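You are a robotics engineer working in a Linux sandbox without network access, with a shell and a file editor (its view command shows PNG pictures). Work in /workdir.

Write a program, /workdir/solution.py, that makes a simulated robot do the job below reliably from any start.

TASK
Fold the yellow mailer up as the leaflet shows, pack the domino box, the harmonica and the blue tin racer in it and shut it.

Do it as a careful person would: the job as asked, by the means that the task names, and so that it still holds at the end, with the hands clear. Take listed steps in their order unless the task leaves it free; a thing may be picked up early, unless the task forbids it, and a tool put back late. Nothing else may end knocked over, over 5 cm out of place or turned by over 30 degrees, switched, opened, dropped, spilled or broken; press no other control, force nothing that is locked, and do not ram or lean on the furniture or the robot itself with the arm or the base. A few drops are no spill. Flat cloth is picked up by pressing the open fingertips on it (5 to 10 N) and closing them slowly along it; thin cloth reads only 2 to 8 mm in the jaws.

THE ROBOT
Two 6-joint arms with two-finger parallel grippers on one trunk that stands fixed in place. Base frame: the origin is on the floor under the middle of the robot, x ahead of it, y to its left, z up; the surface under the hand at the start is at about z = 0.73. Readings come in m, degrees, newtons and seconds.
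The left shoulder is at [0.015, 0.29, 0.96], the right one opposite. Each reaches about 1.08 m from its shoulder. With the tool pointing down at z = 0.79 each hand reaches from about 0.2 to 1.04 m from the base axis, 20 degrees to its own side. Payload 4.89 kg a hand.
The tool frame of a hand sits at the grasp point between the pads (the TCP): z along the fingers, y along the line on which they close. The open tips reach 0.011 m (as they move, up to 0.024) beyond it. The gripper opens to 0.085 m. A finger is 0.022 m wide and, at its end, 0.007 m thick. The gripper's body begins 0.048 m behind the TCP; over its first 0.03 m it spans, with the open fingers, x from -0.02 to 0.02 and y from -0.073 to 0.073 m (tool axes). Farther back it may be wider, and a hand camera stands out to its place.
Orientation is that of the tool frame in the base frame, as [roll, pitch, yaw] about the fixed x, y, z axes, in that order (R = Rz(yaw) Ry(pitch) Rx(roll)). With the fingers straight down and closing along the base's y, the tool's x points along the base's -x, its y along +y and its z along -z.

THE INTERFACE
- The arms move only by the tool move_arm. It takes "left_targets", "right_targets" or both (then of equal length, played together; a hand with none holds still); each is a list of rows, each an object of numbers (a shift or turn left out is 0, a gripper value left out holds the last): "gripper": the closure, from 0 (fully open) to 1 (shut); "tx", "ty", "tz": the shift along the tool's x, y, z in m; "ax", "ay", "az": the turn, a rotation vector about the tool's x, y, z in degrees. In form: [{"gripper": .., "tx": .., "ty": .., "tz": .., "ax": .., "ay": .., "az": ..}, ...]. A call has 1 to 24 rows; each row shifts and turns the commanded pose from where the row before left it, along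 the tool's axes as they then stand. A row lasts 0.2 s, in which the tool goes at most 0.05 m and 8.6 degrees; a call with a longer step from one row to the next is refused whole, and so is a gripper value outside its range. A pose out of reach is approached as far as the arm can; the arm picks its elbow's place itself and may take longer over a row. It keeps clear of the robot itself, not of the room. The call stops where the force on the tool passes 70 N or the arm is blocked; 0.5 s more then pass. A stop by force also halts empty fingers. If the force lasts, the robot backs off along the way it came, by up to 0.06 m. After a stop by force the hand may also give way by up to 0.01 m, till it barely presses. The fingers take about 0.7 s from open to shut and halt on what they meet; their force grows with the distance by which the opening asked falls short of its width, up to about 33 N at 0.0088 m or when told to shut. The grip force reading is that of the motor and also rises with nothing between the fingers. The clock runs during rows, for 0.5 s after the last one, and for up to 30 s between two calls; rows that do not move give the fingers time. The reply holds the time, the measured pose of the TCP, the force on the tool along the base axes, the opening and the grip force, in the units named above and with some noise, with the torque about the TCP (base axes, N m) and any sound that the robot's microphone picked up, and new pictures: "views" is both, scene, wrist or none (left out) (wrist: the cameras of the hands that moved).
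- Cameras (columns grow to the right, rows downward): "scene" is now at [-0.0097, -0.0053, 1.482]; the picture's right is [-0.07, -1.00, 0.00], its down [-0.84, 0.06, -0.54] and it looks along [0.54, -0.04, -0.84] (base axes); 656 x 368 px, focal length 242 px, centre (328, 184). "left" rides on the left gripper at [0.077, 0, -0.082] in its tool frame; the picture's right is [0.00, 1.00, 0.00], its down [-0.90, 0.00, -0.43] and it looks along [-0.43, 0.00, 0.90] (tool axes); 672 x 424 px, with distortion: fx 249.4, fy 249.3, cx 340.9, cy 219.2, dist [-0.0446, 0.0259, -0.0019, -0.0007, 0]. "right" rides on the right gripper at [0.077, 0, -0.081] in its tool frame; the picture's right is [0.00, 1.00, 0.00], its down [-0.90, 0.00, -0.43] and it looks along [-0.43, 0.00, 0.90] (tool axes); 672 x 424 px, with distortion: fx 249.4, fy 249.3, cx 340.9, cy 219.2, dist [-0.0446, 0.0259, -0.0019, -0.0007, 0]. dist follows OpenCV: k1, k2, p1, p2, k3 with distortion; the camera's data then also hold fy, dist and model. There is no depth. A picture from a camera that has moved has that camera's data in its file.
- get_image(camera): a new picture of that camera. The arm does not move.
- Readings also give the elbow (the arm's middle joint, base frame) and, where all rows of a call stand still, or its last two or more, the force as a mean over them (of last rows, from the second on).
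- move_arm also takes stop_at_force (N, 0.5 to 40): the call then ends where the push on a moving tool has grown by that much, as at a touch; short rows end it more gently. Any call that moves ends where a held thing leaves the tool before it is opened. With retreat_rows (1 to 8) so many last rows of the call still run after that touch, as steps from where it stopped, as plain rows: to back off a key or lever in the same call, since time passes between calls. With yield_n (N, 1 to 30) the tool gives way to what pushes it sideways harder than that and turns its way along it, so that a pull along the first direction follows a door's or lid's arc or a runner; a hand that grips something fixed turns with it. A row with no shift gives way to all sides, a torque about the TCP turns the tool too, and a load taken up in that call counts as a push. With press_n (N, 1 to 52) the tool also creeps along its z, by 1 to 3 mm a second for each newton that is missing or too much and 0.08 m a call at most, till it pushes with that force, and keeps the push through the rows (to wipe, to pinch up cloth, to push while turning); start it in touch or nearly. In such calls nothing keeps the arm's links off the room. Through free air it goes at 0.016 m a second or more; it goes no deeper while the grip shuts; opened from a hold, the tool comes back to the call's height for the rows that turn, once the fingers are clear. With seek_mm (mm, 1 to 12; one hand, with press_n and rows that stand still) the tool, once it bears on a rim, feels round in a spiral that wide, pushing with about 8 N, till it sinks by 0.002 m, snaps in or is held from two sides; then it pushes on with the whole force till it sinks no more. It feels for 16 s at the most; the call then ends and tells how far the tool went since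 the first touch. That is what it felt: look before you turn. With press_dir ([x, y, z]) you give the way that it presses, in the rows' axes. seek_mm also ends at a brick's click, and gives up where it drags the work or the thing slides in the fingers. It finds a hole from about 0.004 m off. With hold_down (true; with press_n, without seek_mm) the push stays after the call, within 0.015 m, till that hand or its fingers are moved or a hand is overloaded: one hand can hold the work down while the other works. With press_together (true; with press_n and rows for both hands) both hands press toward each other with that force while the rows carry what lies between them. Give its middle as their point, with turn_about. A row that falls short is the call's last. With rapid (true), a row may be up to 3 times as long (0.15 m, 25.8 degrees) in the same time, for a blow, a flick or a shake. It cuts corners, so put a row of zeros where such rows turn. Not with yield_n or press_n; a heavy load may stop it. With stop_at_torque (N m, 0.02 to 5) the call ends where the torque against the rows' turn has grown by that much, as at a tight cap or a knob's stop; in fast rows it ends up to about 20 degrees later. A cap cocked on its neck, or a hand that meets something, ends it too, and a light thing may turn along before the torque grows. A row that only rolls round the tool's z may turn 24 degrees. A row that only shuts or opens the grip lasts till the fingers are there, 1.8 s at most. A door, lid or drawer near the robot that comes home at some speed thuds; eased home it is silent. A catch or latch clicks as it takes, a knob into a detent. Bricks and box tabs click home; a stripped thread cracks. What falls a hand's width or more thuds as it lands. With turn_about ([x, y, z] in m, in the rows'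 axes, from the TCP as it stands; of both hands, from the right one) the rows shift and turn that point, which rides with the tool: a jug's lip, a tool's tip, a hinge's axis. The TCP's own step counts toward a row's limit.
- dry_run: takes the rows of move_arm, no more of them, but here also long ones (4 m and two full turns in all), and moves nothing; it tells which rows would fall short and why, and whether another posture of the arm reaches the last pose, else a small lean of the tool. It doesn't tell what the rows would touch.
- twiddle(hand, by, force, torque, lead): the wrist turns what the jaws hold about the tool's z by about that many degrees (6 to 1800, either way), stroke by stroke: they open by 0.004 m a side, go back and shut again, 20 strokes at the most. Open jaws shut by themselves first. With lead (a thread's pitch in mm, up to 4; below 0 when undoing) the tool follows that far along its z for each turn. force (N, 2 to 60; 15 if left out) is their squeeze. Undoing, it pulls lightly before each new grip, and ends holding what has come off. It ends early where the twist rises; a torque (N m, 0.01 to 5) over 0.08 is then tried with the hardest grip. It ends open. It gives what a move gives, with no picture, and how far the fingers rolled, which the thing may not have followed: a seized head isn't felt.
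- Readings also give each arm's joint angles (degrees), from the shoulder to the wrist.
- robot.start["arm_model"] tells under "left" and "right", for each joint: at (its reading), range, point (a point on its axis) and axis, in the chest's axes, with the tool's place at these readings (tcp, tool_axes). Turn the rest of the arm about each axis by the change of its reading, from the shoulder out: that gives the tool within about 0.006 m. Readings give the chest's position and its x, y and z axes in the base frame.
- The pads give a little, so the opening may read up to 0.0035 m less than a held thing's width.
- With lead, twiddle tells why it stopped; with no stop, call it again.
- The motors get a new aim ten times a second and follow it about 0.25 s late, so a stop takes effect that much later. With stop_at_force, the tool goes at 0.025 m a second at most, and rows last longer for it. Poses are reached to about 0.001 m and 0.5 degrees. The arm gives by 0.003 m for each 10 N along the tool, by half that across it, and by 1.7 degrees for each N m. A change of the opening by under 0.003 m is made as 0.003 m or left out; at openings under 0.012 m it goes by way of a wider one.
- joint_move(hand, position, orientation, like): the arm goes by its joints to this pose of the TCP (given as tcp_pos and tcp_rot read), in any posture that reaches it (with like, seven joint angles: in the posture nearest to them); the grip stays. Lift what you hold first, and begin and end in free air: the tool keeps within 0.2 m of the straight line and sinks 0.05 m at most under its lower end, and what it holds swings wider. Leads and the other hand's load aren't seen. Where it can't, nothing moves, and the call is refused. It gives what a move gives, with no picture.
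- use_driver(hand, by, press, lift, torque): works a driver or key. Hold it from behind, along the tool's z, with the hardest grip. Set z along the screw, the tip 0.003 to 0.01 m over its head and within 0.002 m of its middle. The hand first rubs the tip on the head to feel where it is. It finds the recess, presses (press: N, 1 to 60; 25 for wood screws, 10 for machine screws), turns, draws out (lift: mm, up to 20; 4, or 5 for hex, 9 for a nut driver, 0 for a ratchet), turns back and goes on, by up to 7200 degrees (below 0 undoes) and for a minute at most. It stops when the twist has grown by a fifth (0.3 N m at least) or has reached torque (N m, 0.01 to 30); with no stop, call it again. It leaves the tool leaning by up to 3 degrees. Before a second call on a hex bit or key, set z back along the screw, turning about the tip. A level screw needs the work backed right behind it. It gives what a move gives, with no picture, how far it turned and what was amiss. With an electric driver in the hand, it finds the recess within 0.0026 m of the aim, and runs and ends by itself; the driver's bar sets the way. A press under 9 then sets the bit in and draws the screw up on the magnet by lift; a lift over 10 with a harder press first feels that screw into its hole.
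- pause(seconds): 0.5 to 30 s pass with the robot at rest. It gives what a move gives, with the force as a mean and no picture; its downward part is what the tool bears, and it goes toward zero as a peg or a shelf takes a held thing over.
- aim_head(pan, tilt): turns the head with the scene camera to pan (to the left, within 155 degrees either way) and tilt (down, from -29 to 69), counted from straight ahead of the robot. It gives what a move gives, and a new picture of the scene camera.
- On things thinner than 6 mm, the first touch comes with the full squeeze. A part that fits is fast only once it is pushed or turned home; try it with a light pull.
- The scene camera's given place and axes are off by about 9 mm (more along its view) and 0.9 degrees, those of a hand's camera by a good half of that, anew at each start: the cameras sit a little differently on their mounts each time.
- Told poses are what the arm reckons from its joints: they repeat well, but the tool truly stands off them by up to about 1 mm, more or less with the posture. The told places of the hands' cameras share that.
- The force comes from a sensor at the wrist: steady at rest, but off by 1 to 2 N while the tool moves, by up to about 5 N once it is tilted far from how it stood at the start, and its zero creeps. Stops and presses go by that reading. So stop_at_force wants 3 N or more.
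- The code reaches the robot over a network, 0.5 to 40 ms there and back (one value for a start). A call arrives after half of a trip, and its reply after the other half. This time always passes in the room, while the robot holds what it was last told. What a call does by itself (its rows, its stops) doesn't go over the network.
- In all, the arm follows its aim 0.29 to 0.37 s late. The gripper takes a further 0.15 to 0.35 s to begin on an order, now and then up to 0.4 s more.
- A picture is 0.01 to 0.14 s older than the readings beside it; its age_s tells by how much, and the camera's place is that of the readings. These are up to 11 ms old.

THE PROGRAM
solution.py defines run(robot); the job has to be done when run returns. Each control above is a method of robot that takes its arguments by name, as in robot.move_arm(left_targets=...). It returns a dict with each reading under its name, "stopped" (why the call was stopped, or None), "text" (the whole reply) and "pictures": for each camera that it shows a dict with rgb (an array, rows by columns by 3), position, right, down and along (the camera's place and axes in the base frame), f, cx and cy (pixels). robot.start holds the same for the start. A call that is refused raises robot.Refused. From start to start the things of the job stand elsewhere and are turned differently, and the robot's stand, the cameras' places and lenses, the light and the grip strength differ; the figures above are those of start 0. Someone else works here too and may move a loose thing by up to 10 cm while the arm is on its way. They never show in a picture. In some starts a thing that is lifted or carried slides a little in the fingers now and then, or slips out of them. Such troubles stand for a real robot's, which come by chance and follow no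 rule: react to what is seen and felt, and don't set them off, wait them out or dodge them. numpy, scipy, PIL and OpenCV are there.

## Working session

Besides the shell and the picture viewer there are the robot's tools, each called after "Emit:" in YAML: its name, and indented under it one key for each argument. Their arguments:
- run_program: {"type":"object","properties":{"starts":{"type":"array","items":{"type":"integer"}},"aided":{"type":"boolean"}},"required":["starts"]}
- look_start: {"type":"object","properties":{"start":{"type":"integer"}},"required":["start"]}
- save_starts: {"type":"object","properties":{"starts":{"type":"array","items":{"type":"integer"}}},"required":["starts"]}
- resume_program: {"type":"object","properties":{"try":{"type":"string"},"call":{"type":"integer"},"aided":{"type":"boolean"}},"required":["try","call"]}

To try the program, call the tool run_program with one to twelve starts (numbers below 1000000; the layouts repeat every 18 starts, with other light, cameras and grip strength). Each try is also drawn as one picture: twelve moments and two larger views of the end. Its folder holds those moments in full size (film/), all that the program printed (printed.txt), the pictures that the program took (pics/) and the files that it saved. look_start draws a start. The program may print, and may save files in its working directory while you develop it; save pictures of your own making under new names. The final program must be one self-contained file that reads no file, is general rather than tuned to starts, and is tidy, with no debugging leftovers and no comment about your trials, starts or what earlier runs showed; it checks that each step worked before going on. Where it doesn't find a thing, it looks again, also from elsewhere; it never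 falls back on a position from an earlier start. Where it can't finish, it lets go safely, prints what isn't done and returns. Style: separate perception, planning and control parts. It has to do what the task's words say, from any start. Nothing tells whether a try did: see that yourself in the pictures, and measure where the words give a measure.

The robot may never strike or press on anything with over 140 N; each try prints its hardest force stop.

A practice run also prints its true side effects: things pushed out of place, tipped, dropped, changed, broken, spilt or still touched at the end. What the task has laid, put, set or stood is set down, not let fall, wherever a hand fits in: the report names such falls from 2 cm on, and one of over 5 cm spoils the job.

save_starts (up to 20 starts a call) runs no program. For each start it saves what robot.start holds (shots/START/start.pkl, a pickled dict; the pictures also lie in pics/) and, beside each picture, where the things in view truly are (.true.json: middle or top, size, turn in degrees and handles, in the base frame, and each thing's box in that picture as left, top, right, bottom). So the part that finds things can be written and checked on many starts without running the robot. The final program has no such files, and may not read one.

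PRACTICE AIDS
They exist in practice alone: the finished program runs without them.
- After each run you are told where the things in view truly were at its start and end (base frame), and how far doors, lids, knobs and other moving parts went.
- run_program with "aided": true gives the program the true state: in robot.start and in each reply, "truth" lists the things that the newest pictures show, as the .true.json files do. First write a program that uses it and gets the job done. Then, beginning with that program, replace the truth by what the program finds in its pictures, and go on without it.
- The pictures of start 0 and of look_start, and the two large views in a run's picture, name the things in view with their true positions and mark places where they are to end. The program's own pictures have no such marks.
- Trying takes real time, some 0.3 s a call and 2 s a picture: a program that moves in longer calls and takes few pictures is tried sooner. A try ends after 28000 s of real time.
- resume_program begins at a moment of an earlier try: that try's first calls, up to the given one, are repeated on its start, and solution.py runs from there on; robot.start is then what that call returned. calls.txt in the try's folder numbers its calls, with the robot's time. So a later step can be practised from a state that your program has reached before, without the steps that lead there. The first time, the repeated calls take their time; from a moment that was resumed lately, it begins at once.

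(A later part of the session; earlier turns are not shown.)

```bash
cd /workdir; cat src/e_control.py src/f_moves.py
```

```text
# ---------------------------------------------------------------- control: the hands

STIFFNESS = 2.9


class Rig:
    """The robot, its last readings, the poses last asked of its hands, and the mailer's frame."""

    def __init__(self, robot):
        self.robot, self.reply, self.frame = robot, robot.start, Frame(450, 0, -90)
        self.aims = {name: self.measured(name) for name in HANDS.values()}
        self.tares = {name: np.zeros(3) for name in HANDS.values()}

    def pair(self, side):
        """The hand on a side, and the other one, both moved as if that side were the right."""
        return Hand(self, side, side), Hand(self, -side, side)

    def measured(self, name):
        R = Rotation.from_euler('xyz', self.reply[name + '_tcp_rot'], degrees=True).as_matrix()
        return 1000 * np.array(self.reply[name + '_tcp_pos']) + R[:, 2] * TIP, R

    def force(self, name):
        return np.array(self.reply[name + '_contact_force']) - self.tares[name]

    def cut(self, name, stops, step, angle):
        """Cuts the way through stops, each (point, orientation, opening or None), into short steps."""
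        (p, R), steps = self.aims[name], []
        for new_p, new_R, opening in stops:
            twist = turn_between(R, new_R)
            count = max(1, int(np.ceil(max(np.linalg.norm(new_p - p) / step, np.linalg.norm(twist) / angle) - 1e-6)))
            steps += [(p + (new_p - p) * k / count, R @ turn(twist, k / count), opening) for k in range(1, count + 1)]
            p, R = new_p, new_R
        return steps

    def play(self, name, steps, **options):
        """Plays steps in one call. Tells why it was stopped, if it was."""
        (p, R), rows = self.aims[name], []
        for new_p, new_R, opening in steps:
            shift = R.T @ (new_p - new_R[:, 2] * TIP - p + R[:, 2] * TIP) / 1000
            rows.append(dict(zip(('tx', 'ty', 'tz', 'ax', 'ay', 'az'), map(float, (*shift, *turn_between(R, new_R))))))
            if opening is not None:
                rows[-1]['gripper'] = float(np.clip(1 - opening / 85, 0, 1))
            p, R = new_p, new_R
        try:
            self.reply = self.robot.move_arm(**{name + '_targets': rows}, **options)
        except self.robot.Refused as refusal:
            raise Failed(f'a move was refused: {refusal}')
        self.aims[name] = p, R
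        if self.reply['stopped']:
            self.aims = {hand: self.measured(hand) for hand in self.aims}
        return self.reply['stopped']

    def follow(self, name, stops, step=44.0, angle=8.5, carrying=False, **options):
        """Moves a hand through stops of the base frame. Tells whether a touch that was asked for ended the move."""
        steps, other = self.cut(name, stops, step, angle), next(hand for hand in self.aims if hand != name)
        resting = self.aims[other]
        while steps:
            stopped = self.play(name, steps[:24], **options)
            if stopped and 'left the tool' in stopped:
                if carrying:
                    raise Failed('it slipped from the fingers')
                self.follow(other, [(*resting, None)], step=5)
                row = re.search(r'row (\d+)', stopped)
                steps = self.cut(name, steps[int(row.group(1)) - 1 if row else 0:], step, angle)
                continue
            if stopped and 'stop_at_force' in options:
                return True
            if stopped:
                raise Failed(f'the {name} hand was stopped: {stopped}')
            steps = steps[24:]
            if self.lags(name):
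                self.play(name, [(*self.aims[name], None)] * 2)
            if self.lags(name):
                self.aims[name] = self.measured(name)
                raise OutOfReach(f'the {name} hand fell short')
        return False

    def lags(self, name):
        (p, R), (aim, aim_R), load = self.measured(name), self.aims[name], np.linalg.norm(self.force(name))
        return np.linalg.norm(p - aim) > 9 + load / 1.5 or np.linalg.norm(turn_between(R, aim_R)) > 4 + load / 8

    def wait(self, seconds):
        self.reply = self.robot.pause(seconds=seconds)


class Hand:
    """The left (-1) or right (1) hand, moved in the mailer's frame (side 1) or in its mirror image (side -1)."""

    def __init__(self, rig, arm, side):
        self.rig, self.arm, self.name = rig, arm, HANDS[arm]
        self.mirror, self.flip = vec(side, 1, 1), vec(1, side, 1)

    def to_base(self, p, R, opening=None):
        frame = self.rig.frame
        return frame.to_base(p * self.mirror), frame.axes @ (self.mirror[:, None] * R * self.flip), opening

    def from_base(self, p, R):
        frame = self.rig.frame
        return frame.from_base(p) * self.mirror, self.mirror[:, None] * (frame.axes.T @ R) * self.flip

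    def pose(self):
        return self.from_base(*self.rig.measured(self.name))

    def aim(self):
        return self.from_base(*self.rig.aims[self.name])

    def force(self):
        return self.rig.force(self.name) @ self.rig.frame.axes * self.mirror

    def opening(self):
        return 1000 * self.rig.reply[self.name + '_gripper_width']

    def shoulder(self):
        return self.from_base(SHOULDER * (1, -self.arm, 1), UPRIGHT)[0]

    def reaches(self, pose, margin=0.0):
        return in_reach(self.arm, *self.to_base(*pose)[:2], margin)

    def go(self, *stops, **options):
        return self.rig.follow(self.name, [self.to_base(*stop) for stop in stops], **options)

    def grip(self, opening):
        self.go((*self.aim(), opening), self.aim(), self.aim())

    def swing(self, p, R, opening=None):
        """Stops on a straight line to a pose, along which the wrist rolls the way that keeps it from its stop."""
        def split(point, axes):
            axis = np.cross(-W, axes[:, 2])
            tilt = axis / max(np.linalg.norm(axis), 1e-9) * np.degrees(np.arccos(np.clip(-axes[2, 2], -1, 1)))
            camera, home = turn(tilt, -1) @ axes[:, 0], bearing(self.shoulder() - point + 266 * axes[:, 2])
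            return np.r_[point, tilt, home + wrap(bearing(camera) - home)]

        a, b = split(*self.aim()), split(np.asarray(p, float), R)
        count = int(max(np.linalg.norm(b[:3] - a[:3]) / 43, np.linalg.norm(b[3:] - a[3:]) / 8.2)) + 1
        return [(x[:3], turn(x[3:6], 1) @ lean(0, 0, x[6]), opening) for x in np.linspace(a, b, count + 1)[1:]]

    def fly(self, p, R, opening=None, then=()):
        """Moves through free air, and at the end takes the readings as the hand's aim and as its zero of force."""
        stops = [*self.swing(p, R, opening), *then]
        self.go(*stops, stops[-1], stops[-1], stops[-1])
        self.rig.aims[self.name] = self.rig.measured(self.name)
        self.rig.tares[self.name] = np.array(self.rig.reply[self.name + '_contact_force'])

    def feel(self, *stops, force=12, **options):
        """Moves through what should be free air, and stops at a touch."""
        if self.go(*stops, step=5, stop_at_force=force, **options):
            raise Failed(f'the {self.name} hand met something on its way')

    def wait(self, seconds):
        self.rig.wait(seconds)


# ---------------------------------------------------------------- control: the moves

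def hold(hand, pose, push=(0, 0), force=40):
    """Presses the shut tip on the card, with a push along the table."""
    (p, R), wanted = pose, vec(-push[0], -push[1], force)
    hand.fly(*backed(pose, 110), 0)
    hand.feel((p + W * 6, R))
    aim = p - wanted / STIFFNESS
    hand.go((p, R), (aim, R), step=4)
    for _ in range(3):
        missing = wanted - hand.force()
        if np.linalg.norm(missing) < 4:
            break
        aim = aim - np.clip(missing / 3.3, -6, 6)
        hand.go((aim, R), step=4)
    if hand.force()[2] < force / 2 or abs(hand.pose()[0][2] - p[2]) > 7:
        raise Failed('the holding hand did not find the card where it should be')


def unhold(hand):
    pose = hand.pose()[0] + W * 6, hand.aim()[1]
    hand.go(shifted(pose, -W * 6), pose, backed(pose, 110))


def withdraw(hand):
    """Lets go of whatever the hand has or presses, and takes it up out of the way."""
    hand.go(hand.pose(), step=5)
    if hand.opening() > 1:
        hand.grip(min(hand.opening() + 16, 85))
    p, R = backed(hand.aim(), 45)
    if hand.aim()[0][2] < 170:
        hand.go((p, R), (vec(p[0], p[1], max(p[2], 160)), R), step=20)


def bear(hand, aim, R, force):
    """Goes to an aim that lies under what the hand touches, and on till it bears down with the force."""
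    for _ in range(4):
        hand.go((aim, R), step=2.5)
        missing = force - hand.force()[2]
        if missing < 3:
            break
        aim = aim - W * min(missing / 2.6, 6)


def insist(hand, p, R):
    """Leans on, against the arm's give, till the tip really is at a point."""
    for _ in range(3):
        error = p - hand.pose()[0]
        if np.linalg.norm(error) < 1 or np.linalg.norm(hand.force()) > 30:
            break
        hand.go((hand.aim()[0] + error, R), step=3)


def pinch(hand):
    hand.grip(0)
    if not 1.2 < hand.opening() < 7:
        raise Failed('the fingers shut without card between them')


def pry(hand, flap):
    """Presses the side of the tip on a flat flap's edge and takes the edge up by friction."""
    beside = prying(flap, depth=-6)
    hand.fly(*shifted(beside, W * 90), 0, then=[shifted(beside, W * 4)])
    for force in flap.force + vec(0, 3, 5, 7):
        depth = (force - 5) / STIFFNESS
        hand.go(beside, prying(flap, depth=-2), prying(flap, depth=depth), step=3)
        for _ in range(5):
            missing = force - hand.force() @ flap.out
            if abs(missing) < 2:
                break
            depth += np.clip(missing / 3.2, -3, 4)
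            hand.go(prying(flap, depth=depth), step=3)
        hand.go(*[prying(flap, angle, depth) for angle in (3, 6, 9, 12, 16, 20, 25)])
        if hand.force() @ flap.out > 6:
            break
        hand.go(shifted(beside, W * 30), shifted(beside, W * 4))
    else:
        raise Failed('a flap would not lift')
    hand.go(*[prying(flap, angle, depth) for angle in np.linspace(30, flap.top, 8)])
    pose = hand.pose()[0], flap.tool
    hand.go(pose, shifted(pose, flap.out * 2 + W * 12))


def scoop(hand, crease, out, length, R):
    """Stands a flap that slopes up on end between the open fingers, and pinches it."""
    def around(angle, opening):
        return (crease + out * (length * cosd(angle) + CARD / 2 - opening / 2)
                + W * (length * sind(angle) - 26 - shortening(opening)), R, opening)

    p = crease + out * (length - 24)
    hand.fly(p + W * (length + 22), R, 60, then=[(p + W * 10, R)])
    hand.go(*[around(angle, 60) for angle in (42, 54, 65, 75)], step=20)
    hand.go(around(80, 45), around(85, 30), around(88, 15), (crease + W * (length - 25), R, 0), step=10)
    pinch(hand)


def push_front(hand, angle):
    """Folds the front wall, which slopes up, over to an angle, so that it springs back to upright."""
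    hand.fly(vec(30, -150, 75), UPRIGHT, 0, then=[(vec(30, -150, 20), UPRIGHT)])
    hand.go((vec(30, -125, 22), UPRIGHT), (vec(30, -100, 37), UPRIGHT), step=25)
    hand.go(*map(behind_front, np.linspace(70, angle + 2.5, 9)), step=14)
    insist(hand, *behind_front(angle))
    hand.wait(8)
    hand.go(*map(behind_front, (140, 122, 105, 87, 70)), (vec(30, -110, 50), UPRIGHT), (vec(60, -110, 130), UPRIGHT), step=25)


def swing_lid(hand):
    """Swings the lid and the back wall up by the pinched tuck flap, and lets go."""
    hand.go(*map(swinging_lid, (8, 16, 26, 38, 52, 66, 80, 95, 110, 125, 138)), step=27)
    hand.wait(3)
    hand.go(*map(swinging_lid, (125, 110, 95, 80)), step=30)
    hand.grip(60)
    hand.go(shifted(swinging_lid(80), W * 60), (vec(200, 110, 280), swinging_lid(80)[1], 0))


def push_back(hand, angle):
    """Folds the back wall over to an angle from under the lid, so that it springs back to upright."""
    hand.fly(*BESIDE_LID, 0, then=[UNDER_LID])
    try:
        hand.go(shifted(UNDER_LID, vec(-25, -40, 0)), behind_back(75), step=14)
        hand.go(*map(behind_back, np.linspace(90, angle + 1, 8)), step=7)
        insist(hand, *behind_back(angle))
        hand.wait(8)
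        hand.go(*map(behind_back, (140, 122, 105, 87, 75)), step=25)
    finally:
        hand.go(UNDER_LID, BESIDE_LID, shifted(BESIDE_LID, vec(10, -90, 90)), step=30)


def push_ear(hand, end):
    """Folds an ear over so far that it springs back to square."""
    R = behind_ear(end, 0)[1]
    hand.fly(*beside_ear(end), 0, then=[(vec(140, 120 * end, 13), R)])
    hand.go(behind_ear(end, -25, 50), behind_ear(end, -12, 46), *[behind_ear(end, a) for a in range(0, 156, 11)], step=14)
    hand.wait(6)
    hand.go(*[behind_ear(end, a) for a in (135, 115, 95, 75)], (vec(150, 10 * end, 25), R), (vec(200, 0, 70), R))


def raise_side(hand):
    """Stands the outer wall up by the pinched inner one, and lets go."""
    def carried(angle):
        return vec(103.2 + 72 * cosd(angle), 0, 32 + 72 * sind(angle)), UPRIGHT

    hand.go(*map(carried, np.linspace(15, 88, 7)), step=16)
    top = carried(88)
    hand.go((*shifted(top, U * 20), 62), shifted(top, U * 25), shifted(top, U * 25), shifted(top, vec(50, 0, 50)))


def roll_side(hand, tightness):
    """Rolls the inner wall over and down between the fingers, and presses its tabs into the floor's slots."""
    def jaws(outward, up, opening=62):
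        return vec(outward + opening / 2, 0, up - shortening(opening)), UPRIGHT, opening

    def over(outer, inner):
        return jaws(111 + 72 * cosd(outer) + 50 * cosd(inner) + 1.25 * sind(inner), 1 + 72 * sind(outer) + 50 * sind(inner))

    hand.fly(*jaws(212, 145), then=[jaws(212, 80)])
    hand.go(over(45, 67), over(60, 84), over(74, 103), step=14)
    hand.go(over(82, 122), over(84, 140), over(84, 160), jaws(66, 74, 58), step=9)
    hand.go(jaws(66, 60, 52), jaws(69, 48, 44), jaws(76, 38, 33), jaws(85, 32, 22), step=4)
    p, R = vec(100, -25, 17), lean(28, 90, -90)
    hand.go((p - U * 2, R, 17), step=5, angle=5)
    hand.go((p, R, tightness), (p, R), (p, R))
    bear(hand, p + vec(0, -3.5, -20), R, 50)
    hand.wait(2)
    pose = hand.pose()[0] + W * 4, R
    hand.go(pose, step=4)
    hand.grip(50)
    hand.go(shifted(pose, W * 100))


def fold_wing(hand, lid, start, angle):
    """Pinches a wing and folds it over to an angle, so that it springs back to square."""
    def at(wing):
        return on_wing(np.interp(wing, (start, 150), (lid, max(lid, 65))), wing)

    hand.fly(*backed(at(start), 65), 85)
    hand.go(at(start), step=20)
    pinch(hand)
    hand.go(*map(at, np.linspace(start, angle, 19)[1:]))
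    hand.wait(8)
    hand.go(*map(at, np.linspace(angle, 90, 10)[1:]))
    hand.grip(50)
    hand.go(backed(at(90), 70))


def fold_tuck(hand, lid, start):
    """Pinches the tuck flap and breaks its crease in."""
    def at(flap):
        return on_tuck(np.interp(flap, (start, 104), (lid, 40)), flap)

    hand.fly(*backed(at(start), 60), 80)
    hand.go(at(start), step=20)
    pinch(hand)
    hand.go(*map(at, np.linspace(start, 104, 12)[1:]))
    hand.wait(3)
    hand.go(*map(at, np.linspace(104, 60, 7)[1:]))
    hand.grip(50)
    hand.go(backed(at(60), 65))


def shut_lid(hand, lid):
    """Brings the lid over with one finger and bends the tuck flap in with the other."""
    hand.fly(*shifted(behind_lid(lid), OVER_TUCK), then=[behind_lid(lid)])
    hand.go(*[astride(on_lid(a, np.interp(a, (60, 110), (8, 27))), -40, 85) for a in np.linspace(lid, 118, 12)], step=16)
    hand.go(*[astride(on_lid(118, 27), -40, opening) for opening in (75, 62, 50, 50, 50)])
    hand.go(*[on_corner(*state) for state in ((122, 62, 30), (128, 72, 31), (134, 84, 32), (140, 96, 33),
                                              (146, 110, 34), (152, 111, 34), (158, 110, 34))], step=4, angle=3)
    hand.go(*[astride(on_lid(158, 48), 20, opening) for opening in (60, 72, 85, 85)])


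def press_lid(hand):
    for angle in (164, 170, 176, 182):
        hand.go(astride(on_lid(angle, 42), np.interp(angle, (158, 182), (20, 10)), 85), step=4, angle=4)
        if hand.force()[2] > 14:
            break
    hand.wait(5)
    pose = hand.aim()
    hand.go(shifted(pose, W * 20), step=7)
    hand.go(shifted(pose, W * 110))


def tow(hand, flat, du, dv, dyaw):
    """Slides the mailer: flat, under the pressing finger tips, and else by its pinched front wall."""
    p, R = TOW_FLAT if flat else TOW_WALL
    hand.fly(p + W * 90, R, 85 if flat else 40, then=[(p + W * 8, R)])
    if flat:
        bear(hand, p - W * 7, R, 25)
    else:
        hand.go((p, R))
        pinch(hand)
    p = hand.aim()[0]
    hand.go(*[(turn(W, dyaw * k) @ p + vec(du, dv, 0) * k, turn(W, dyaw * k) @ R) for k in np.linspace(0, 1, 9)[1:]],
            step=10, angle=4)
    if not flat:
        hand.grip(40)
    hand.go(shifted(hand.aim(), W * 100))


def travel(hand, p, R, opening=None, **options):
    """Goes from over the box to over the table, or back, round the lid; the last of the way is straight."""
    start = hand.aim()[0]
    outside = [q for q in (start, p) if abs(q[0]) > 190]
    if len(outside) == 1:
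        gate = vec(GATE[0] * np.sign(outside[0][0]), GATE[1], max(GATE[2], min(start[2], p[2])))
        hand.go(*hand.swing(gate, R, opening), **options)
    hand.go(*hand.swing(p, R, opening), **options)


def pick(hand, pose, opening):
    """Lowers the open jaws round a thing, grips it and lifts it."""
    hand.go((*backed(pose, 70), opening), backed(pose, 70))
    if hand.go(pose, step=5, stop_at_force=6):
        if np.linalg.norm(hand.pose()[0] - pose[0]) > 10:
            raise Failed('a finger came down on something')
        hand.go(backed(hand.pose(), 3))
    hand.grip(0)
    if hand.opening() < 12:
        raise Failed('the fingers shut on nothing')
    hand.go(backed(pose, 20), backed(pose, 95), step=20, carrying=True)


def lower(hand, pose):
    """Lowers what the hand holds till it touches. Tells how far short of a pose that was."""
    hand.go(backed(pose, -10), step=5, stop_at_force=4, carrying=True)
    return (pose[0] - hand.pose()[0]) @ pose[1][:, 2]


def stow(hand, pose):
    """Sets what the hand holds down in the box. Where it lands on a rim, it tries a little further on or back."""
    for shift in (0, 7, -7, 14, -14, 22, -22):
        target = shifted(pose, V * shift)
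        hand.go(backed(target, 90), step=20, carrying=True)
        short = lower(hand, target)
        if short < 48:
            break
        hand.go(backed(target, 90), step=20, carrying=True)
    else:
        raise Failed('it does not go into the box')
    if short > 6:
        hand.go(target, step=3, stop_at_force=10, carrying=True)
    let_go(hand)


def let_go(hand):
    hand.grip(min(hand.opening() + 8, 85))
    hand.go(backed(hand.aim(), 25), backed(hand.aim(), 110), step=20)
```

```bash
cd /workdir; cat src/g_job.py
```

```text
# ---------------------------------------------------------------- the job

def sweep(crease, likeliest, low, high):
    return [{crease: angle} for angle in (likeliest, *range(low, high + 1, 12))]


def wall_states(side, *triples):
    return [dict(zip((('outer', side), ('top', side), ('inner', side)), triple)) for triple in triples]


LOOSE_WALLS = (40, 1, 30), (0, 0, 0), (0, 0, 34), (20, 0, 32), (45, 15, 55), (48, 35, 70), (52, 50, 72), (70, 60, 80)


class Job:
    """Each step acts, and is followed by a check that tells from new pictures whether it is done."""

    def __init__(self, robot):
        self.rig, self.eyes, self.room = Rig(robot), Eyes(robot), None
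        self.angles, self.sightings, self.margin, self.attempt = {}, {}, 0, 0

    def steps(self):
        def sided(text, act, check, sides):
            return [(text.format(HANDS[side]), partial(act, side), partial(check, side)) for side in sides]

        return [('finding the blank', self.survey, lambda: self.room is not None),
                ('the front wall', self.front, self.front_is_up),
                ('lifting the lid', self.swing, self.lid_is_lifted),
                ('the back wall', self.back, self.back_is_up),
                *sided('the {} ears', self.ears, self.ears_are_in, (1, -1)),
                *sided('the {} side wall', self.wall, self.wall_is_locked, (-1, 1)),
                *[(f'packing the {thing.name}', partial(self.pack, thing), partial(self.is_packed, thing)) for thing in THINGS],
                *sided('the {} wing', self.wing, self.wing_is_in, (1, -1)),
                ('the tuck flap', self.tuck, self.tuck_is_in),
                ('shutting the lid', self.shut, self.is_shut)]

    def run(self):
        steps = self.steps()
        for number, (text, act, check) in enumerate(steps):
            if not self.carry_out(text, act, check):
                print('Not done:', ', '.join(step[0] for step in steps[number:]))
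                return
        print('The mailer is folded, packed and shut.')

    def carry_out(self, text, act, check):
        self.margin = 0
        for self.attempt in range(6):
            self.guarded(text, act)
            if self.guarded(text, check):
                return True
        return False

    def guarded(self, text, action):
        """Runs an action. If it fails, both hands let go and back off."""
        try:
            return action()
        except Failed as failure:
            print(f'{text}: {failure}')
            self.margin += 12 * isinstance(failure, OutOfReach)
            for hand in sorted(self.rig.pair(1), key=Hand.opening, reverse=True):
                with suppress(Failed):
                    withdraw(hand)

    # ------------------------------------------------------------ looking and getting ready

    def park(self):
        for arm in HANDS:
            hand = self.rig.pair(arm)[0]
            if np.linalg.norm(hand.aim()[0] - PARK[0]) > 10:
                hand.fly(*PARK, 0)

    def overview(self, pan=0, tilt=55):
        """A picture of the table with both arms out of the way."""
        for arm in HANDS:
            hand = self.rig.pair(arm)[0]
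            hand.fly(*hand.from_base(vec(470, -480 * arm, 980), lean(0, 0, 180)), 0)
        self.rig.robot.aim_head(pan=pan, tilt=tilt)
        return self.eyes.look('scene')[0]

    def survey(self):
        """Finds the blank and what stands round it, and how the cameras sit."""
        for mount in self.eyes.mounts.values():
            mount[:] = 0
        views = [self.overview(*((0, 55), (15, 48), (-15, 48))[self.attempt % 3])]
        frame = find_blank(views[0])
        if frame is None:
            raise Failed('it is not to be seen')
        self.rig.frame = frame
        self.park()
        views += self.eyes.look('left', 'right')
        self.rig.frame = fit(views, search(views[1:], frame, Shape({}), 44, 6), {}, cameras=MOUNT_ERRORS)[0]
        for arm in HANDS:
            self.rig.pair(arm)[0].fly(vec(150, 110, 190), lean(0, 0, 35))
        views += self.eyes.look('left', 'right')
        self.rig.frame = fit(views, self.rig.frame, {}, cameras=MOUNT_ERRORS)[0]
        self.park()
        first, last = (recognise(scene, self.rig.frame, {}, [{}], ())[0] for scene in (views[:1], self.eyes.look('scene')))
        if first.gap(last) > 6 or misfit(views, self.rig.frame, {})[0] > ASTRAY:
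            raise Failed('the pictures of it do not agree')
        self.room = Room(views[0], self.rig.frame)
        self.sight_things(views[0])

    def sight_things(self, view):
        """Notes where a picture from the head shows the things; they are looked for near each other first."""
        def on_mat(places):
            return self.room.at(self.room.support, places) > 0

        centre = vec(560, 0, TABLE + BOARD)
        for thing in THINGS[::-1]:
            place = find_thing(view, thing, centre, 200, on_mat) or find_thing(view, thing, vec(560, 0, centre[2]), 480, on_mat)
            if place:
                self.sightings[thing.name], centre = place, place.origin

    def inspect(self, states=({},), creases=()):
        """Looks at the mailer with both hands off it."""
        self.park()
        self.rig.frame, self.angles = recognise(self.eyes.look(), self.rig.frame, self.angles, states, creases)

    def glance(self, camera):
        """Looks at the mailer from the head and from an idle hand. Tells how far it has moved."""
        old = self.rig.frame
        self.rig.frame, _ = recognise(self.eyes.look('scene', camera), old, self.angles, [{}], ())
        return old.gap(self.rig.frame)

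    def settle(self, name):
        """Slides the mailer, if need be, to where a stage can be worked. Returns the working and the holding hand."""
        stages = list(STAGES.values())[list(STAGES).index(name):]
        for _ in range(4):
            places = Places(self.rig.frame, self.room)
            side = places.side_for(stages[0], self.margin)
            move = None if side else places.best(stages, self.margin)
            if move is None:
                break
            flat = self.angles.get('front', 0) < 60
            arm = easier_arm(TOW_FLAT if flat else TOW_WALL, self.rig.frame, self.rig.frame.moved(*move))
            worker, other = self.rig.pair(arm)
            self.park()
            other.fly(*ASIDE)
            tow(worker, flat, *move * (arm, 1, arm))
            self.rig.frame = self.rig.frame.moved(*move)
            self.inspect()
        side = side or Places(self.rig.frame, self.room).side_for(stages[0], 0)
        if not side:
            raise Failed('there is no place within reach to work on the mailer')
        return self.rig.pair(side)

    def hold_down(self, holder, pose, push=(0, 0), force=40):
        """Holds the mailer, and makes sure that it still lies where it was seen."""
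        hold(holder, pose, push, force)
        if self.glance(HANDS[-holder.arm]) > 10:
            raise Failed('the mailer has been moved')

    def angle(self, crease):
        return self.angles.get(crease, 0)

    def lid_angle(self):
        return self.angle('back') + self.angle('lid')

    # ------------------------------------------------------------ folding the box

    def front(self):
        worker, holder = self.settle('front')
        self.hold_down(holder, HOLD_BEHIND, (0, -12), 45)
        if self.angle('front') < 28:
            pry(worker, FRONT_FLAP)
        push_front(worker, 154.5 + 3 * (self.angle('front') > 70))
        self.angles.update({('ear', side, -1): -35 for side in HANDS})
        unhold(holder)

    def front_is_up(self):
        self.inspect(sweep('front', 90, 0, 120), ['front'])
        return self.angle('front') > 80

    def swing(self):
        worker, holder = self.settle('swing')
        self.hold_down(holder, HOLD_LID, (0, 12), 45)
        if self.angle('flap') < 28:
            pry(worker, TUCK_FLAP)
        scoop(worker, TUCK_FLAP.crease, V, 58, lean(0, 0, 0))
        unhold(holder)
        hold(holder, HOLD_SIDE, force=45)
        swing_lid(worker)
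        unhold(holder)

    def lid_is_lifted(self):
        states = [{'back': back, 'lid': 0, 'flap': flap} for back in (71, 0, 12, 24, 36, 48, 60) for flap in (5, 42)]
        self.inspect(states, ['back', 'lid', 'flap'])
        return self.angle('back') > 55

    def back(self):
        worker, holder = self.settle('back')
        self.hold_down(holder, HOLD_UNDER_LID, (0, 6), 45)
        push_back(worker, 159 + 2 * (self.angle('lid') < -25))
        self.angles.update({('ear', side, 1): -40 for side in HANDS})
        unhold(holder)

    def back_is_up(self):
        self.inspect([{'back': back, 'lid': lid} for back in (88, 71) for lid in (-42, -20, 0)], ['back', 'lid', 'flap'])
        return self.angle('back') > 79

    def ears(self, side):
        worker, holder = self.settle(('ears', side))
        self.hold_down(holder, HOLD_FLOOR)
        for end in (-1, 1):
            if self.angle(('ear', side, end)) < 80:
                push_ear(worker, end)
        unhold(holder)

    def ears_are_in(self, side):
        self.inspect([{('ear', side, -1): front, ('ear', side, 1): back} for front in (90, 25, -35) for back in (90, 25, -40)])
        return min(self.angle(('ear', side, end)) for end in (-1, 1)) > 80

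    def wall(self, side):
        worker, holder = self.settle(('wall', side))
        self.hold_down(holder, HOLD_FLOOR, (7, 0))
        if self.angle(('outer', side)) < 30:
            if self.angle(('inner', side)) < 25:
                pry(worker, SIDE_FLAP)
            scoop(worker, vec(175.3, 0, 0), U, 64, UPRIGHT)
            raise_side(worker)
        roll_side(worker, 9 - 2 * min(self.attempt, 2))
        unhold(holder)

    def wall_is_locked(self, side):
        self.inspect(wall_states(side, (90, 90, 90), *LOOSE_WALLS))
        return self.angle(('outer', side)) == 90

    # ------------------------------------------------------------ packing

    def hand_for(self, place):
        """A hand that reaches a thing, and the bearing of its camera there."""
        p, along = self.rig.frame.from_base(place.origin), place.yaw - self.rig.frame.yaw
        for hand in (Hand(self.rig, 1, 1), Hand(self.rig, -1, 1)):
            home = -90 if abs(p[0]) < 200 else bearing(hand.shoulder() - p)
            direction = home + wrap(along - home, 180)
            if hand.reaches((p, lean(0, 0, direction))) and hand.reaches((p + W * 150, lean(0, 0, direction))):
                return hand, p, direction
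        raise Failed('it lies out of reach')

    def find_in_box(self, thing):
        hand, frame = self.rig.pair(1)[0], self.rig.frame
        travel(hand, *OVER_BOX, 60)
        hand.wait(0.5)
        return find_thing(self.eyes.look(hand.name)[0], thing._replace(metal=False), frame.to_base(W * (MAT + CARD)), 90,
                          lambda places: (abs(frame.from_base(places)[..., :2]) < (84, 50)).all(-1))

    def find_on_table(self, thing, guess, height, radius):
        hand, p, direction = self.hand_for(guess)
        travel(hand, p + W * height, lean(0, 0, direction), min(thing.width + 26, 85))
        hand.wait(0.5)
        view = self.eyes.look(hand.name)[0]
        place = find_thing(view, thing, guess.origin, radius, lambda places: ~in_box(self.rig.frame.from_base(places)))
        return place and ground(view, thing, place)

    def find(self, thing):
        """Looks for a thing where it was last, then in the box, and then all over the table."""
        def near_sighting():
            guess = self.sightings.get(thing.name)
            if guess and not in_box(self.rig.frame.from_base(guess.origin)):
                return self.find_on_table(thing, guess, 170, 140)

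        place = near_sighting() or self.find_in_box(thing)
        if not place:
            self.sight_things(self.overview())
            self.rig.pair(1)[1].fly(*ASIDE)
            place = near_sighting()
        if not place:
            raise Failed('it is not to be seen')
        return place

    def pack(self, thing):
        self.settle('pack')[1].fly(*ASIDE)
        place = self.find(thing)
        inside = in_box(self.rig.frame.from_base(place.origin))
        for _ in range(0 if inside else 4):
            self.sightings[thing.name] = guess = place
            place = self.find_on_table(thing, guess, 75, 40) or self.find(thing)
            if np.linalg.norm(place.origin - guess.origin) < 9:
                break
        self.sightings[thing.name] = place
        hand, p, direction = self.hand_for(place)
        pose = gripping(p, direction, thing.grip)
        travel(hand, *backed(pose, 90 if inside else 70))
        try:
            pick(hand, pose, min(thing.width + (14 if inside else 26), 85))
            self.carry(hand, thing, pose)
        finally:
            x, y, _ = self.rig.measured(hand.name)[0]
            self.sightings[thing.name] = Frame(x, y, place.yaw, TABLE + BOARD)

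    def carry(self, hand, thing, origin):
        """Takes a thing that a hand holds into the box, or else back to where it came from."""
        origin = hand.to_base(*origin)[:2]
        try:
            travel(hand, *backed(stowing(thing), 90), carrying=True)
            self.glance(HANDS[-hand.arm])
            stow(hand, stowing(thing))
        except Failed:
            if hand.opening() > 12:
                travel(hand, *backed(hand.from_base(*origin), 90), carrying=True)
                lower(hand, hand.from_base(*origin))
                let_go(hand)
            raise

    def is_packed(self, thing):
        last = self.sightings.get(thing.name)
        place = last and np.linalg.norm(last.origin - self.rig.frame.origin) < 200 and self.find_in_box(thing)
        return place and is_stowed(thing, self.rig.frame.from_base(corners(thing, place)))

    # ------------------------------------------------------------ shutting

    def wing(self, side):
        self.inspect(creases=['lid'])
        worker, holder = self.settle(('wing', side))
        self.hold_down(holder, HOLD_RIM, (4, 0), 28)
        fold_wing(worker, self.lid_angle(), max(self.angle(('wing', side)), 28), 149 + 4 * (self.angle(('wing', side)) > 60))
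        unhold(holder)

    def wing_is_in(self, side):
        self.inspect(sweep(('wing', side), 87, 0, 108), [('wing', side), 'lid'])
        return self.angle(('wing', side)) > 76

    def tuck(self):
        worker, holder = self.settle('lid')
        self.hold_down(holder, HOLD_RIM, (4, 0), 28)
        fold_tuck(worker, self.lid_angle(), max(self.angle('flap'), 28))
        unhold(holder)

    def tuck_is_in(self):
        self.inspect([{'flap': flap, 'lid': lid} for flap in (57, 30, 5) for lid in (-44, -34)], ['flap', 'lid'])
        return self.angle('flap') > 44

    def shut(self):
        worker, holder = self.settle('lid')
        self.hold_down(holder, HOLD_RIM, (4, 0), 28)
        if self.lid_angle() < 150:
            shut_lid(worker, self.lid_angle())
        else:
            worker.fly(*astride(on_lid(158, 48) + W * 50, 20, 85))
        press_lid(worker)
        unhold(holder)

    def is_shut(self):
        shut = {'lid': 90, 'flap': 90, ('wing', -1): 90, ('wing', 1): 90}
        self.inspect([shut, *[{'lid': lid, 'flap': 60} for lid in range(-48, 85, 12)]], ['lid'])
        return self.lid_angle() > 175
```

```bash
cd /workdir; cat src/d_plan.py
```

```text
# ---------------------------------------------------------------- planning: poses of the hands
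# Each is given for the right hand at work and the left one holding; Hand mirrors them for the other way round.

UPRIGHT = lean(0, 0, -90)
PARK = vec(185, 40, 185), UPRIGHT
OTHER_PARK = vec(-185, 40, 185), UPRIGHT
ASIDE = vec(-260, 10, 185), UPRIGHT


def stand_out(R, direction):
    """How far the shut tip stands out from its middle in a direction."""
    return 11 * abs(R[:, 0] @ direction) + 7.5 * abs(R[:, 1] @ direction)


def shortening(opening):
    """How far the finger tips draw back from the shut tip as they open."""
    return 57.2 - np.sqrt(57.5 ** 2 - (opening / 2 - 5.5) ** 2)


def pressing(u, v, R, level=MAT + CARD):
    return vec(u, v, level + stand_out(R, W)), R


def backed(pose, distance):
    return pose[0] - pose[1][:, 2] * distance, *pose[1:]


def shifted(pose, shift):
    return pose[0] + shift, *pose[1:]


HOLD_BEHIND = pressing(30, 45, lean(35, 115, 160))
HOLD_LID = pressing(0, 175, lean(35, -120, -120))
HOLD_SIDE = pressing(-158, -15, lean(40, 180, -90))
HOLD_UNDER_LID = pressing(-62, -33, lean(14, 180, -90))
HOLD_FLOOR = pressing(-25, -8, lean(22, 180, 180))
HOLD_RIM = pressing(-108, -25, lean(38, 180, 180), RIM - 5)
TOW_FLAT = vec(0, 0, MAT + CARD - shortening(85)), UPRIGHT
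TOW_WALL = vec(45, -61.5, 42), lean(0, 0, 0)

Flap = namedtuple('Flap', 'crease out length tool force top')
FRONT_FLAP = Flap(vec(30, -61.5, 0), -V, 65, UPRIGHT, 23, 80)
TUCK_FLAP = Flap(vec(0, 246, 0), V, 58, UPRIGHT, 23, 84)
SIDE_FLAP = Flap(vec(172.5, 0, 0), U, 66.8, lean(0, 0, 0), 15, 88)


def prying(flap, angle=0.0, depth=0.0):
    """The side of the tip against the edge of a flap, which stands at an angle."""
    radius = flap.length - depth
    return (flap.crease + flap.out * (stand_out(flap.tool, flap.out) + radius * cosd(angle))
            + W * (MAT - 0.7 + radius * sind(angle)), flap.tool)


def behind_front(angle):
    """The tip against the outside of the front wall."""
    return vec(30, -72.5 - 55 * cosd(angle) - 1.25 * sind(angle), 1.25 + 55 * sind(angle) - 1.25 * cosd(angle)), UPRIGHT


def swinging_lid(angle):
    """The tuck flap pinched, with the back wall and the lid in one line at an angle."""
    flap = np.clip(angle - 10, 90, 108)
    return (vec(0, 61.5 + 184.5 * cosd(angle) + 31.5 * cosd(flap), 1 + 184.5 * sind(angle) + 31.5 * sind(flap)),
            lean(flap - 90, -90, 0))


def behind_back(angle):
    """The tip against the outside of the back wall, from under the lid."""
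    R, face = lean(45, 62, 35), vec(0, sind(angle), -cosd(angle))
    return vec(-45, 61.5 + 52 * cosd(angle), 1.25 + 52 * sind(angle)) + face * (CARD / 2 + stand_out(R, face)), R


BESIDE_LID = vec(215, 150, 60), behind_back(0)[1]
UNDER_LID = vec(-20, 150, 45), behind_back(0)[1]


def behind_ear(end, angle, radius=43):
    """The tip against the outside of the ear at the front (end -1) or at the back (1)."""
    R = lean(48, 14 if end < 0 else 0, -90)
    along, face = vec(cosd(angle), -end * sind(angle), 0), vec(sind(angle), end * cosd(angle), 0)
    return vec(100, 64 * end, 13) + along * radius + face * (CARD / 2 + stand_out(R, face)), R


def beside_ear(end):
    return vec(195, 120 * end, 55), behind_ear(end, 0)[1]


def lid_axes(angle):
    """The directions along the lid and out of its inner face, for its angle from lying back flat."""
    return vec(0, cosd(angle), sind(angle)), vec(0, -sind(angle), cosd(angle))


def on_wing(lid, angle):
    """The wing pinched at its outer edge."""
    along, inward = lid_axes(lid)
    out = U * cosd(angle) + inward * sind(angle)
    x, z = out * sind(28) - along * cosd(28), -out * cosd(28) - along * sind(28)
    return HINGE + U * 92 + along * 66 + out * 28, np.column_stack([x, np.cross(z, x), z])


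def on_tuck(lid, angle):
    """The tuck flap pinched at its edge."""
    return HINGE + lid_axes(lid)[0] * LID + lid_axes(lid + angle)[0] * 31 + U * 20, lean(lid + angle - 90, -90, 0)


def on_lid(lid, back):
    """A point on the outside of the lid, some way back from the tuck flap's crease."""
    along, inward = lid_axes(lid)
    return HINGE + along * (LID - back) - inward * CARD / 2 + U * 20


def astride(rear, tilt, opening):
    """The jaws open along V, with the tip of the rear pad at a point."""
    R = lean(tilt, -90, 0)
    return rear - vec(0, cosd(tilt), sind(tilt)) * opening / 2 + R[:, 2] * shortening(opening), R, opening


def behind_lid(angle):
    """The open jaws astride the tuck flap, with one finger just behind the lid."""
    return astride(on_lid(angle - 7, 8), -40, 85)


OVER_TUCK = vec(0, 16, 68)


def on_corner(lid, flap, down, opening=50):
    """One finger tip on the lid and the other on the tuck flap, some way down from its crease."""
    along, inward = lid_axes(lid + flap)
    front = HINGE + lid_axes(lid)[0] * LID + along * down - inward * CARD / 2 + U * 20
    gap = front - on_lid(lid, 0)
    ahead = gap @ lid_axes(lid)[0]
    rear = on_lid(lid, np.sqrt(opening ** 2 - gap @ gap + ahead ** 2) - ahead)
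    _, across, up = rear - front
    return astride(rear, np.degrees(np.arctan2(up, across)), opening)


GATE = vec(225, -10, 115)
OVER_BOX = vec(0, 45, 150), UPRIGHT


def in_box(p):
    return (abs(p[..., :2]) < (100, 62)).all(-1)


def gripping(p, direction, width):
    """The jaws round a thing that lies at a point along a direction. In the box they lean away from the nearer wall."""
    across = vec(-sind(direction), cosd(direction), 0)
    room = abs(across) @ (95, 60, 0) - abs(across @ p)
    tilt = np.clip(np.degrees(np.arctan((width / 2 + 40 - room) / 59)), 0, 25) if in_box(p) else 0
    R = lean(tilt, bearing(-across * np.sign(across @ p)), direction)
    return p + W * width / 2 * sind(tilt) - R[:, 2] * (6 - shortening(width)), R


def stowing(thing):
    return gripping(vec(thing.slot, 3, MAT + CARD), -90, thing.grip)


def is_stowed(thing, outline):
    """Whether a thing's corners are in its lane and clear of where the wings and the tuck flap come down."""
    u, v, _ = outline.T
    return u.min() > thing.lane[0] and u.max() < thing.lane[1] and v.min() > -56.5 and v.max() < 65


# ---------------------------------------------------------------- planning: where the mailer has to lie

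SHOULDER = vec(60, 420, 960)

# A stage lists the sides from which it may be worked, the extreme poses of the working hand, the poses of the holding
# one, the mailer's outline, further spots that have to be free, and spots that have to lie on the mat.
Stage = namedtuple('Stage', 'sides work hold outline spots bases')
BOX = [(u, v) for u in (-106, 0, 106) for v in (-64, 0, 64)]
CROSS = [(u, v) for u in (-240, 240) for v in (-58, 0, 58)] + [(u, v) for u in (-160, 160) for v in (-110, 110)]
FLAT = CROSS + [(u, v) for u in (-148, 148) for v in (180, 220)] + [(u, 302) for u in (-80, 0, 80)]
BEHIND = [(-100, 200), (100, 200)]
STAGES = {
    'front': Stage((1, -1), [prying(FRONT_FLAP, depth=-20), behind_front(157)], [HOLD_BEHIND], FLAT, [], []),
    'swing': Stage((-1, 1), [prying(TUCK_FLAP, depth=-8), shifted(prying(TUCK_FLAP, depth=-8), W * 90), swinging_lid(138)],
                   [HOLD_LID, HOLD_SIDE], FLAT, [(-20, 334), (20, 334)], [(0, 325), (-160, -15)]),
    'back': Stage((-1, 1), [UNDER_LID, behind_back(160), BESIDE_LID], [HOLD_UNDER_LID],
                  CROSS, [(0, 290), (150, 280), (280, 260)], []),
    **{('ears', side): Stage((side,), [beside_ear(-1), beside_ear(1), behind_ear(-1, 155), behind_ear(1, -30, 80)],
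                             [HOLD_FLOOR], CROSS, BEHIND + [(255, -110), (255, 0), (255, 125)], [])
       for side in (1, -1)},
    **{('wall', side): Stage((side,), [prying(SIDE_FLAP, depth=-8), (vec(100, -25, 0), lean(28, 90, -90))],
                             [HOLD_FLOOR], CROSS, BEHIND + [(270, 0)], [])
       for side in (-1, 1)},
    'pack': Stage((1,), [OVER_BOX, *map(stowing, THINGS)], [], BOX, BEHIND, []),
    **{('wing', side): Stage((side,), [backed(on_wing(45, 28), 65), on_wing(50, 55), on_wing(55, 90), on_wing(65, 150)],
                             [HOLD_RIM], BOX, BEHIND, [])
       for side in (1, -1)},
    'lid': Stage((-1, 1), [backed(on_tuck(50, 28), 60), on_tuck(40, 104), shifted(behind_lid(47), OVER_TUCK)[:2],
                           on_corner(158, 110, 34)[:2]], [HOLD_RIM], BOX, BEHIND, [])}


def in_reach(arm, points, tools, margin=0.0):
    """Whether the left (-1) or right (1) arm can take poses of the base frame with its elbow and wrist at ease."""
    mirror = vec(1, -arm, 1)
    x, z = tools[..., 0] * mirror, tools[..., 2] * mirror
    wrist = points * mirror - 266 * z - SHOULDER
    away = np.hypot(wrist[..., 0], wrist[..., 1])
    heading = np.arctan2(wrist[..., 1], wrist[..., 0]) + np.arcsin(np.minimum(133 / away, 1))
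    axis = np.stack([np.sin(heading), -np.cos(heading), 0 * heading], -1)
    link = np.cross(axis, z)
    bend = np.linalg.norm(link, axis=-1)
    link = link / bend[..., None]
    span = np.linalg.norm(wrist - 133 * axis - 100 * link, axis=-1)
    return ((span > 178 + margin) & (span < 806 - margin) & (away > 170 + margin) & (wrist[..., 0] > 20 + margin)
            & (bend > 0.3) & ((x * link).sum(-1) < cosd(8 + margin / 2)))


def easier_arm(pose, *frames):
    """The arm that takes a pose, mirrored to its own side, with more to spare in all frames."""
    def ease(arm):
        p, R = pose[0] * (arm, 1, 1), pose[1] * vec(arm, 1, 1)[:, None]
        return sum(in_reach(arm, frame.to_base(p), frame.axes @ R, margin) for frame in frames for margin in (0, 20, 40, 60))

    return max(HANDS, key=ease)


class Places:
    """The frames to which the mailer might be slid, nearest first."""

    def __init__(self, frame, room):
        shifts = np.arange(-240, 241, 12.0)
        moves = np.stack(np.meshgrid(shifts, shifts, np.arange(-50, 51, 5.0)), -1).reshape(-1, 3)
        self.frame, self.room = frame, room
        self.moves = moves[np.argsort(self.cost(moves), kind='stable')]

    @staticmethod
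    def cost(moves):
        return np.linalg.norm(moves * (1, 1, 2.5), axis=-1)

    def frames(self, moves):
        return (self.frame.to_base(moves * (1, 1, 0)),
                Rotation.from_rotvec(W * (self.frame.yaw + moves[:, 2:]), degrees=True).as_matrix())

    def least(self, distances, moves, points):
        origins, axes = self.frames(moves)
        return np.min([self.room.at(distances, origins + axes @ vec(u, v, 0)) for u, v in points], 0)

    def reached(self, moves, arm, side, poses, margin):
        origins, axes = self.frames(moves)
        mirror = vec(side, 1, 1)
        return np.all([in_reach(arm, origins + axes @ (p * mirror), axes @ (R * mirror[:, None]), margin)
                       for p, R in poses], 0)

    def suit(self, moves, stage, side, margin):
        """Which moves leave the mailer where a stage can be worked from a side."""
        spots, bases = ([(u * side, v) for u, v in points] for points in (stage.spots, stage.bases))
        return ((self.least(self.room.space, moves, stage.outline + spots) > 8 + margin)
                & (self.least(self.room.support, moves, BOX + bases) > 4 + margin / 2)
                & self.reached(moves, side, side, stage.work + [PARK], margin)
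                & self.reached(moves, -side, side, [*stage.hold, *[backed(pose, 110) for pose in stage.hold], OTHER_PARK], margin))

    def side_for(self, stage, margin):
        """The side from which a stage can be worked as the mailer lies, or None."""
        return next((side for side in stage.sides if self.suit(self.moves[:1], stage, side, margin)[0]), None)

    def best(self, stages, least):
        """The shortest move that suits the first stage and as many of those after it as can be; or None."""
        outline = stages[0].outline
        clear = min(self.least(self.room.space, self.moves[:1], outline)[0], 6) - 1
        moves = self.moves[self.least(self.room.support, self.moves, BOX) > 4]
        for part in (0.25, 0.5, 0.75):
            moves = moves[self.least(self.room.space, moves * part, outline) > clear]
        for margin in (least + 10, least + 4):
            choice, best = moves, None
            for stage in stages:
                choice = choice[np.any([self.suit(choice, stage, side, margin) for side in stage.sides], 0)]
                if not len(choice) or best is not None and self.cost(choice[0]) > self.cost(best) + 40:
                    break
                best = choice[0]
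            if best is not None:
                return best
        return None
```

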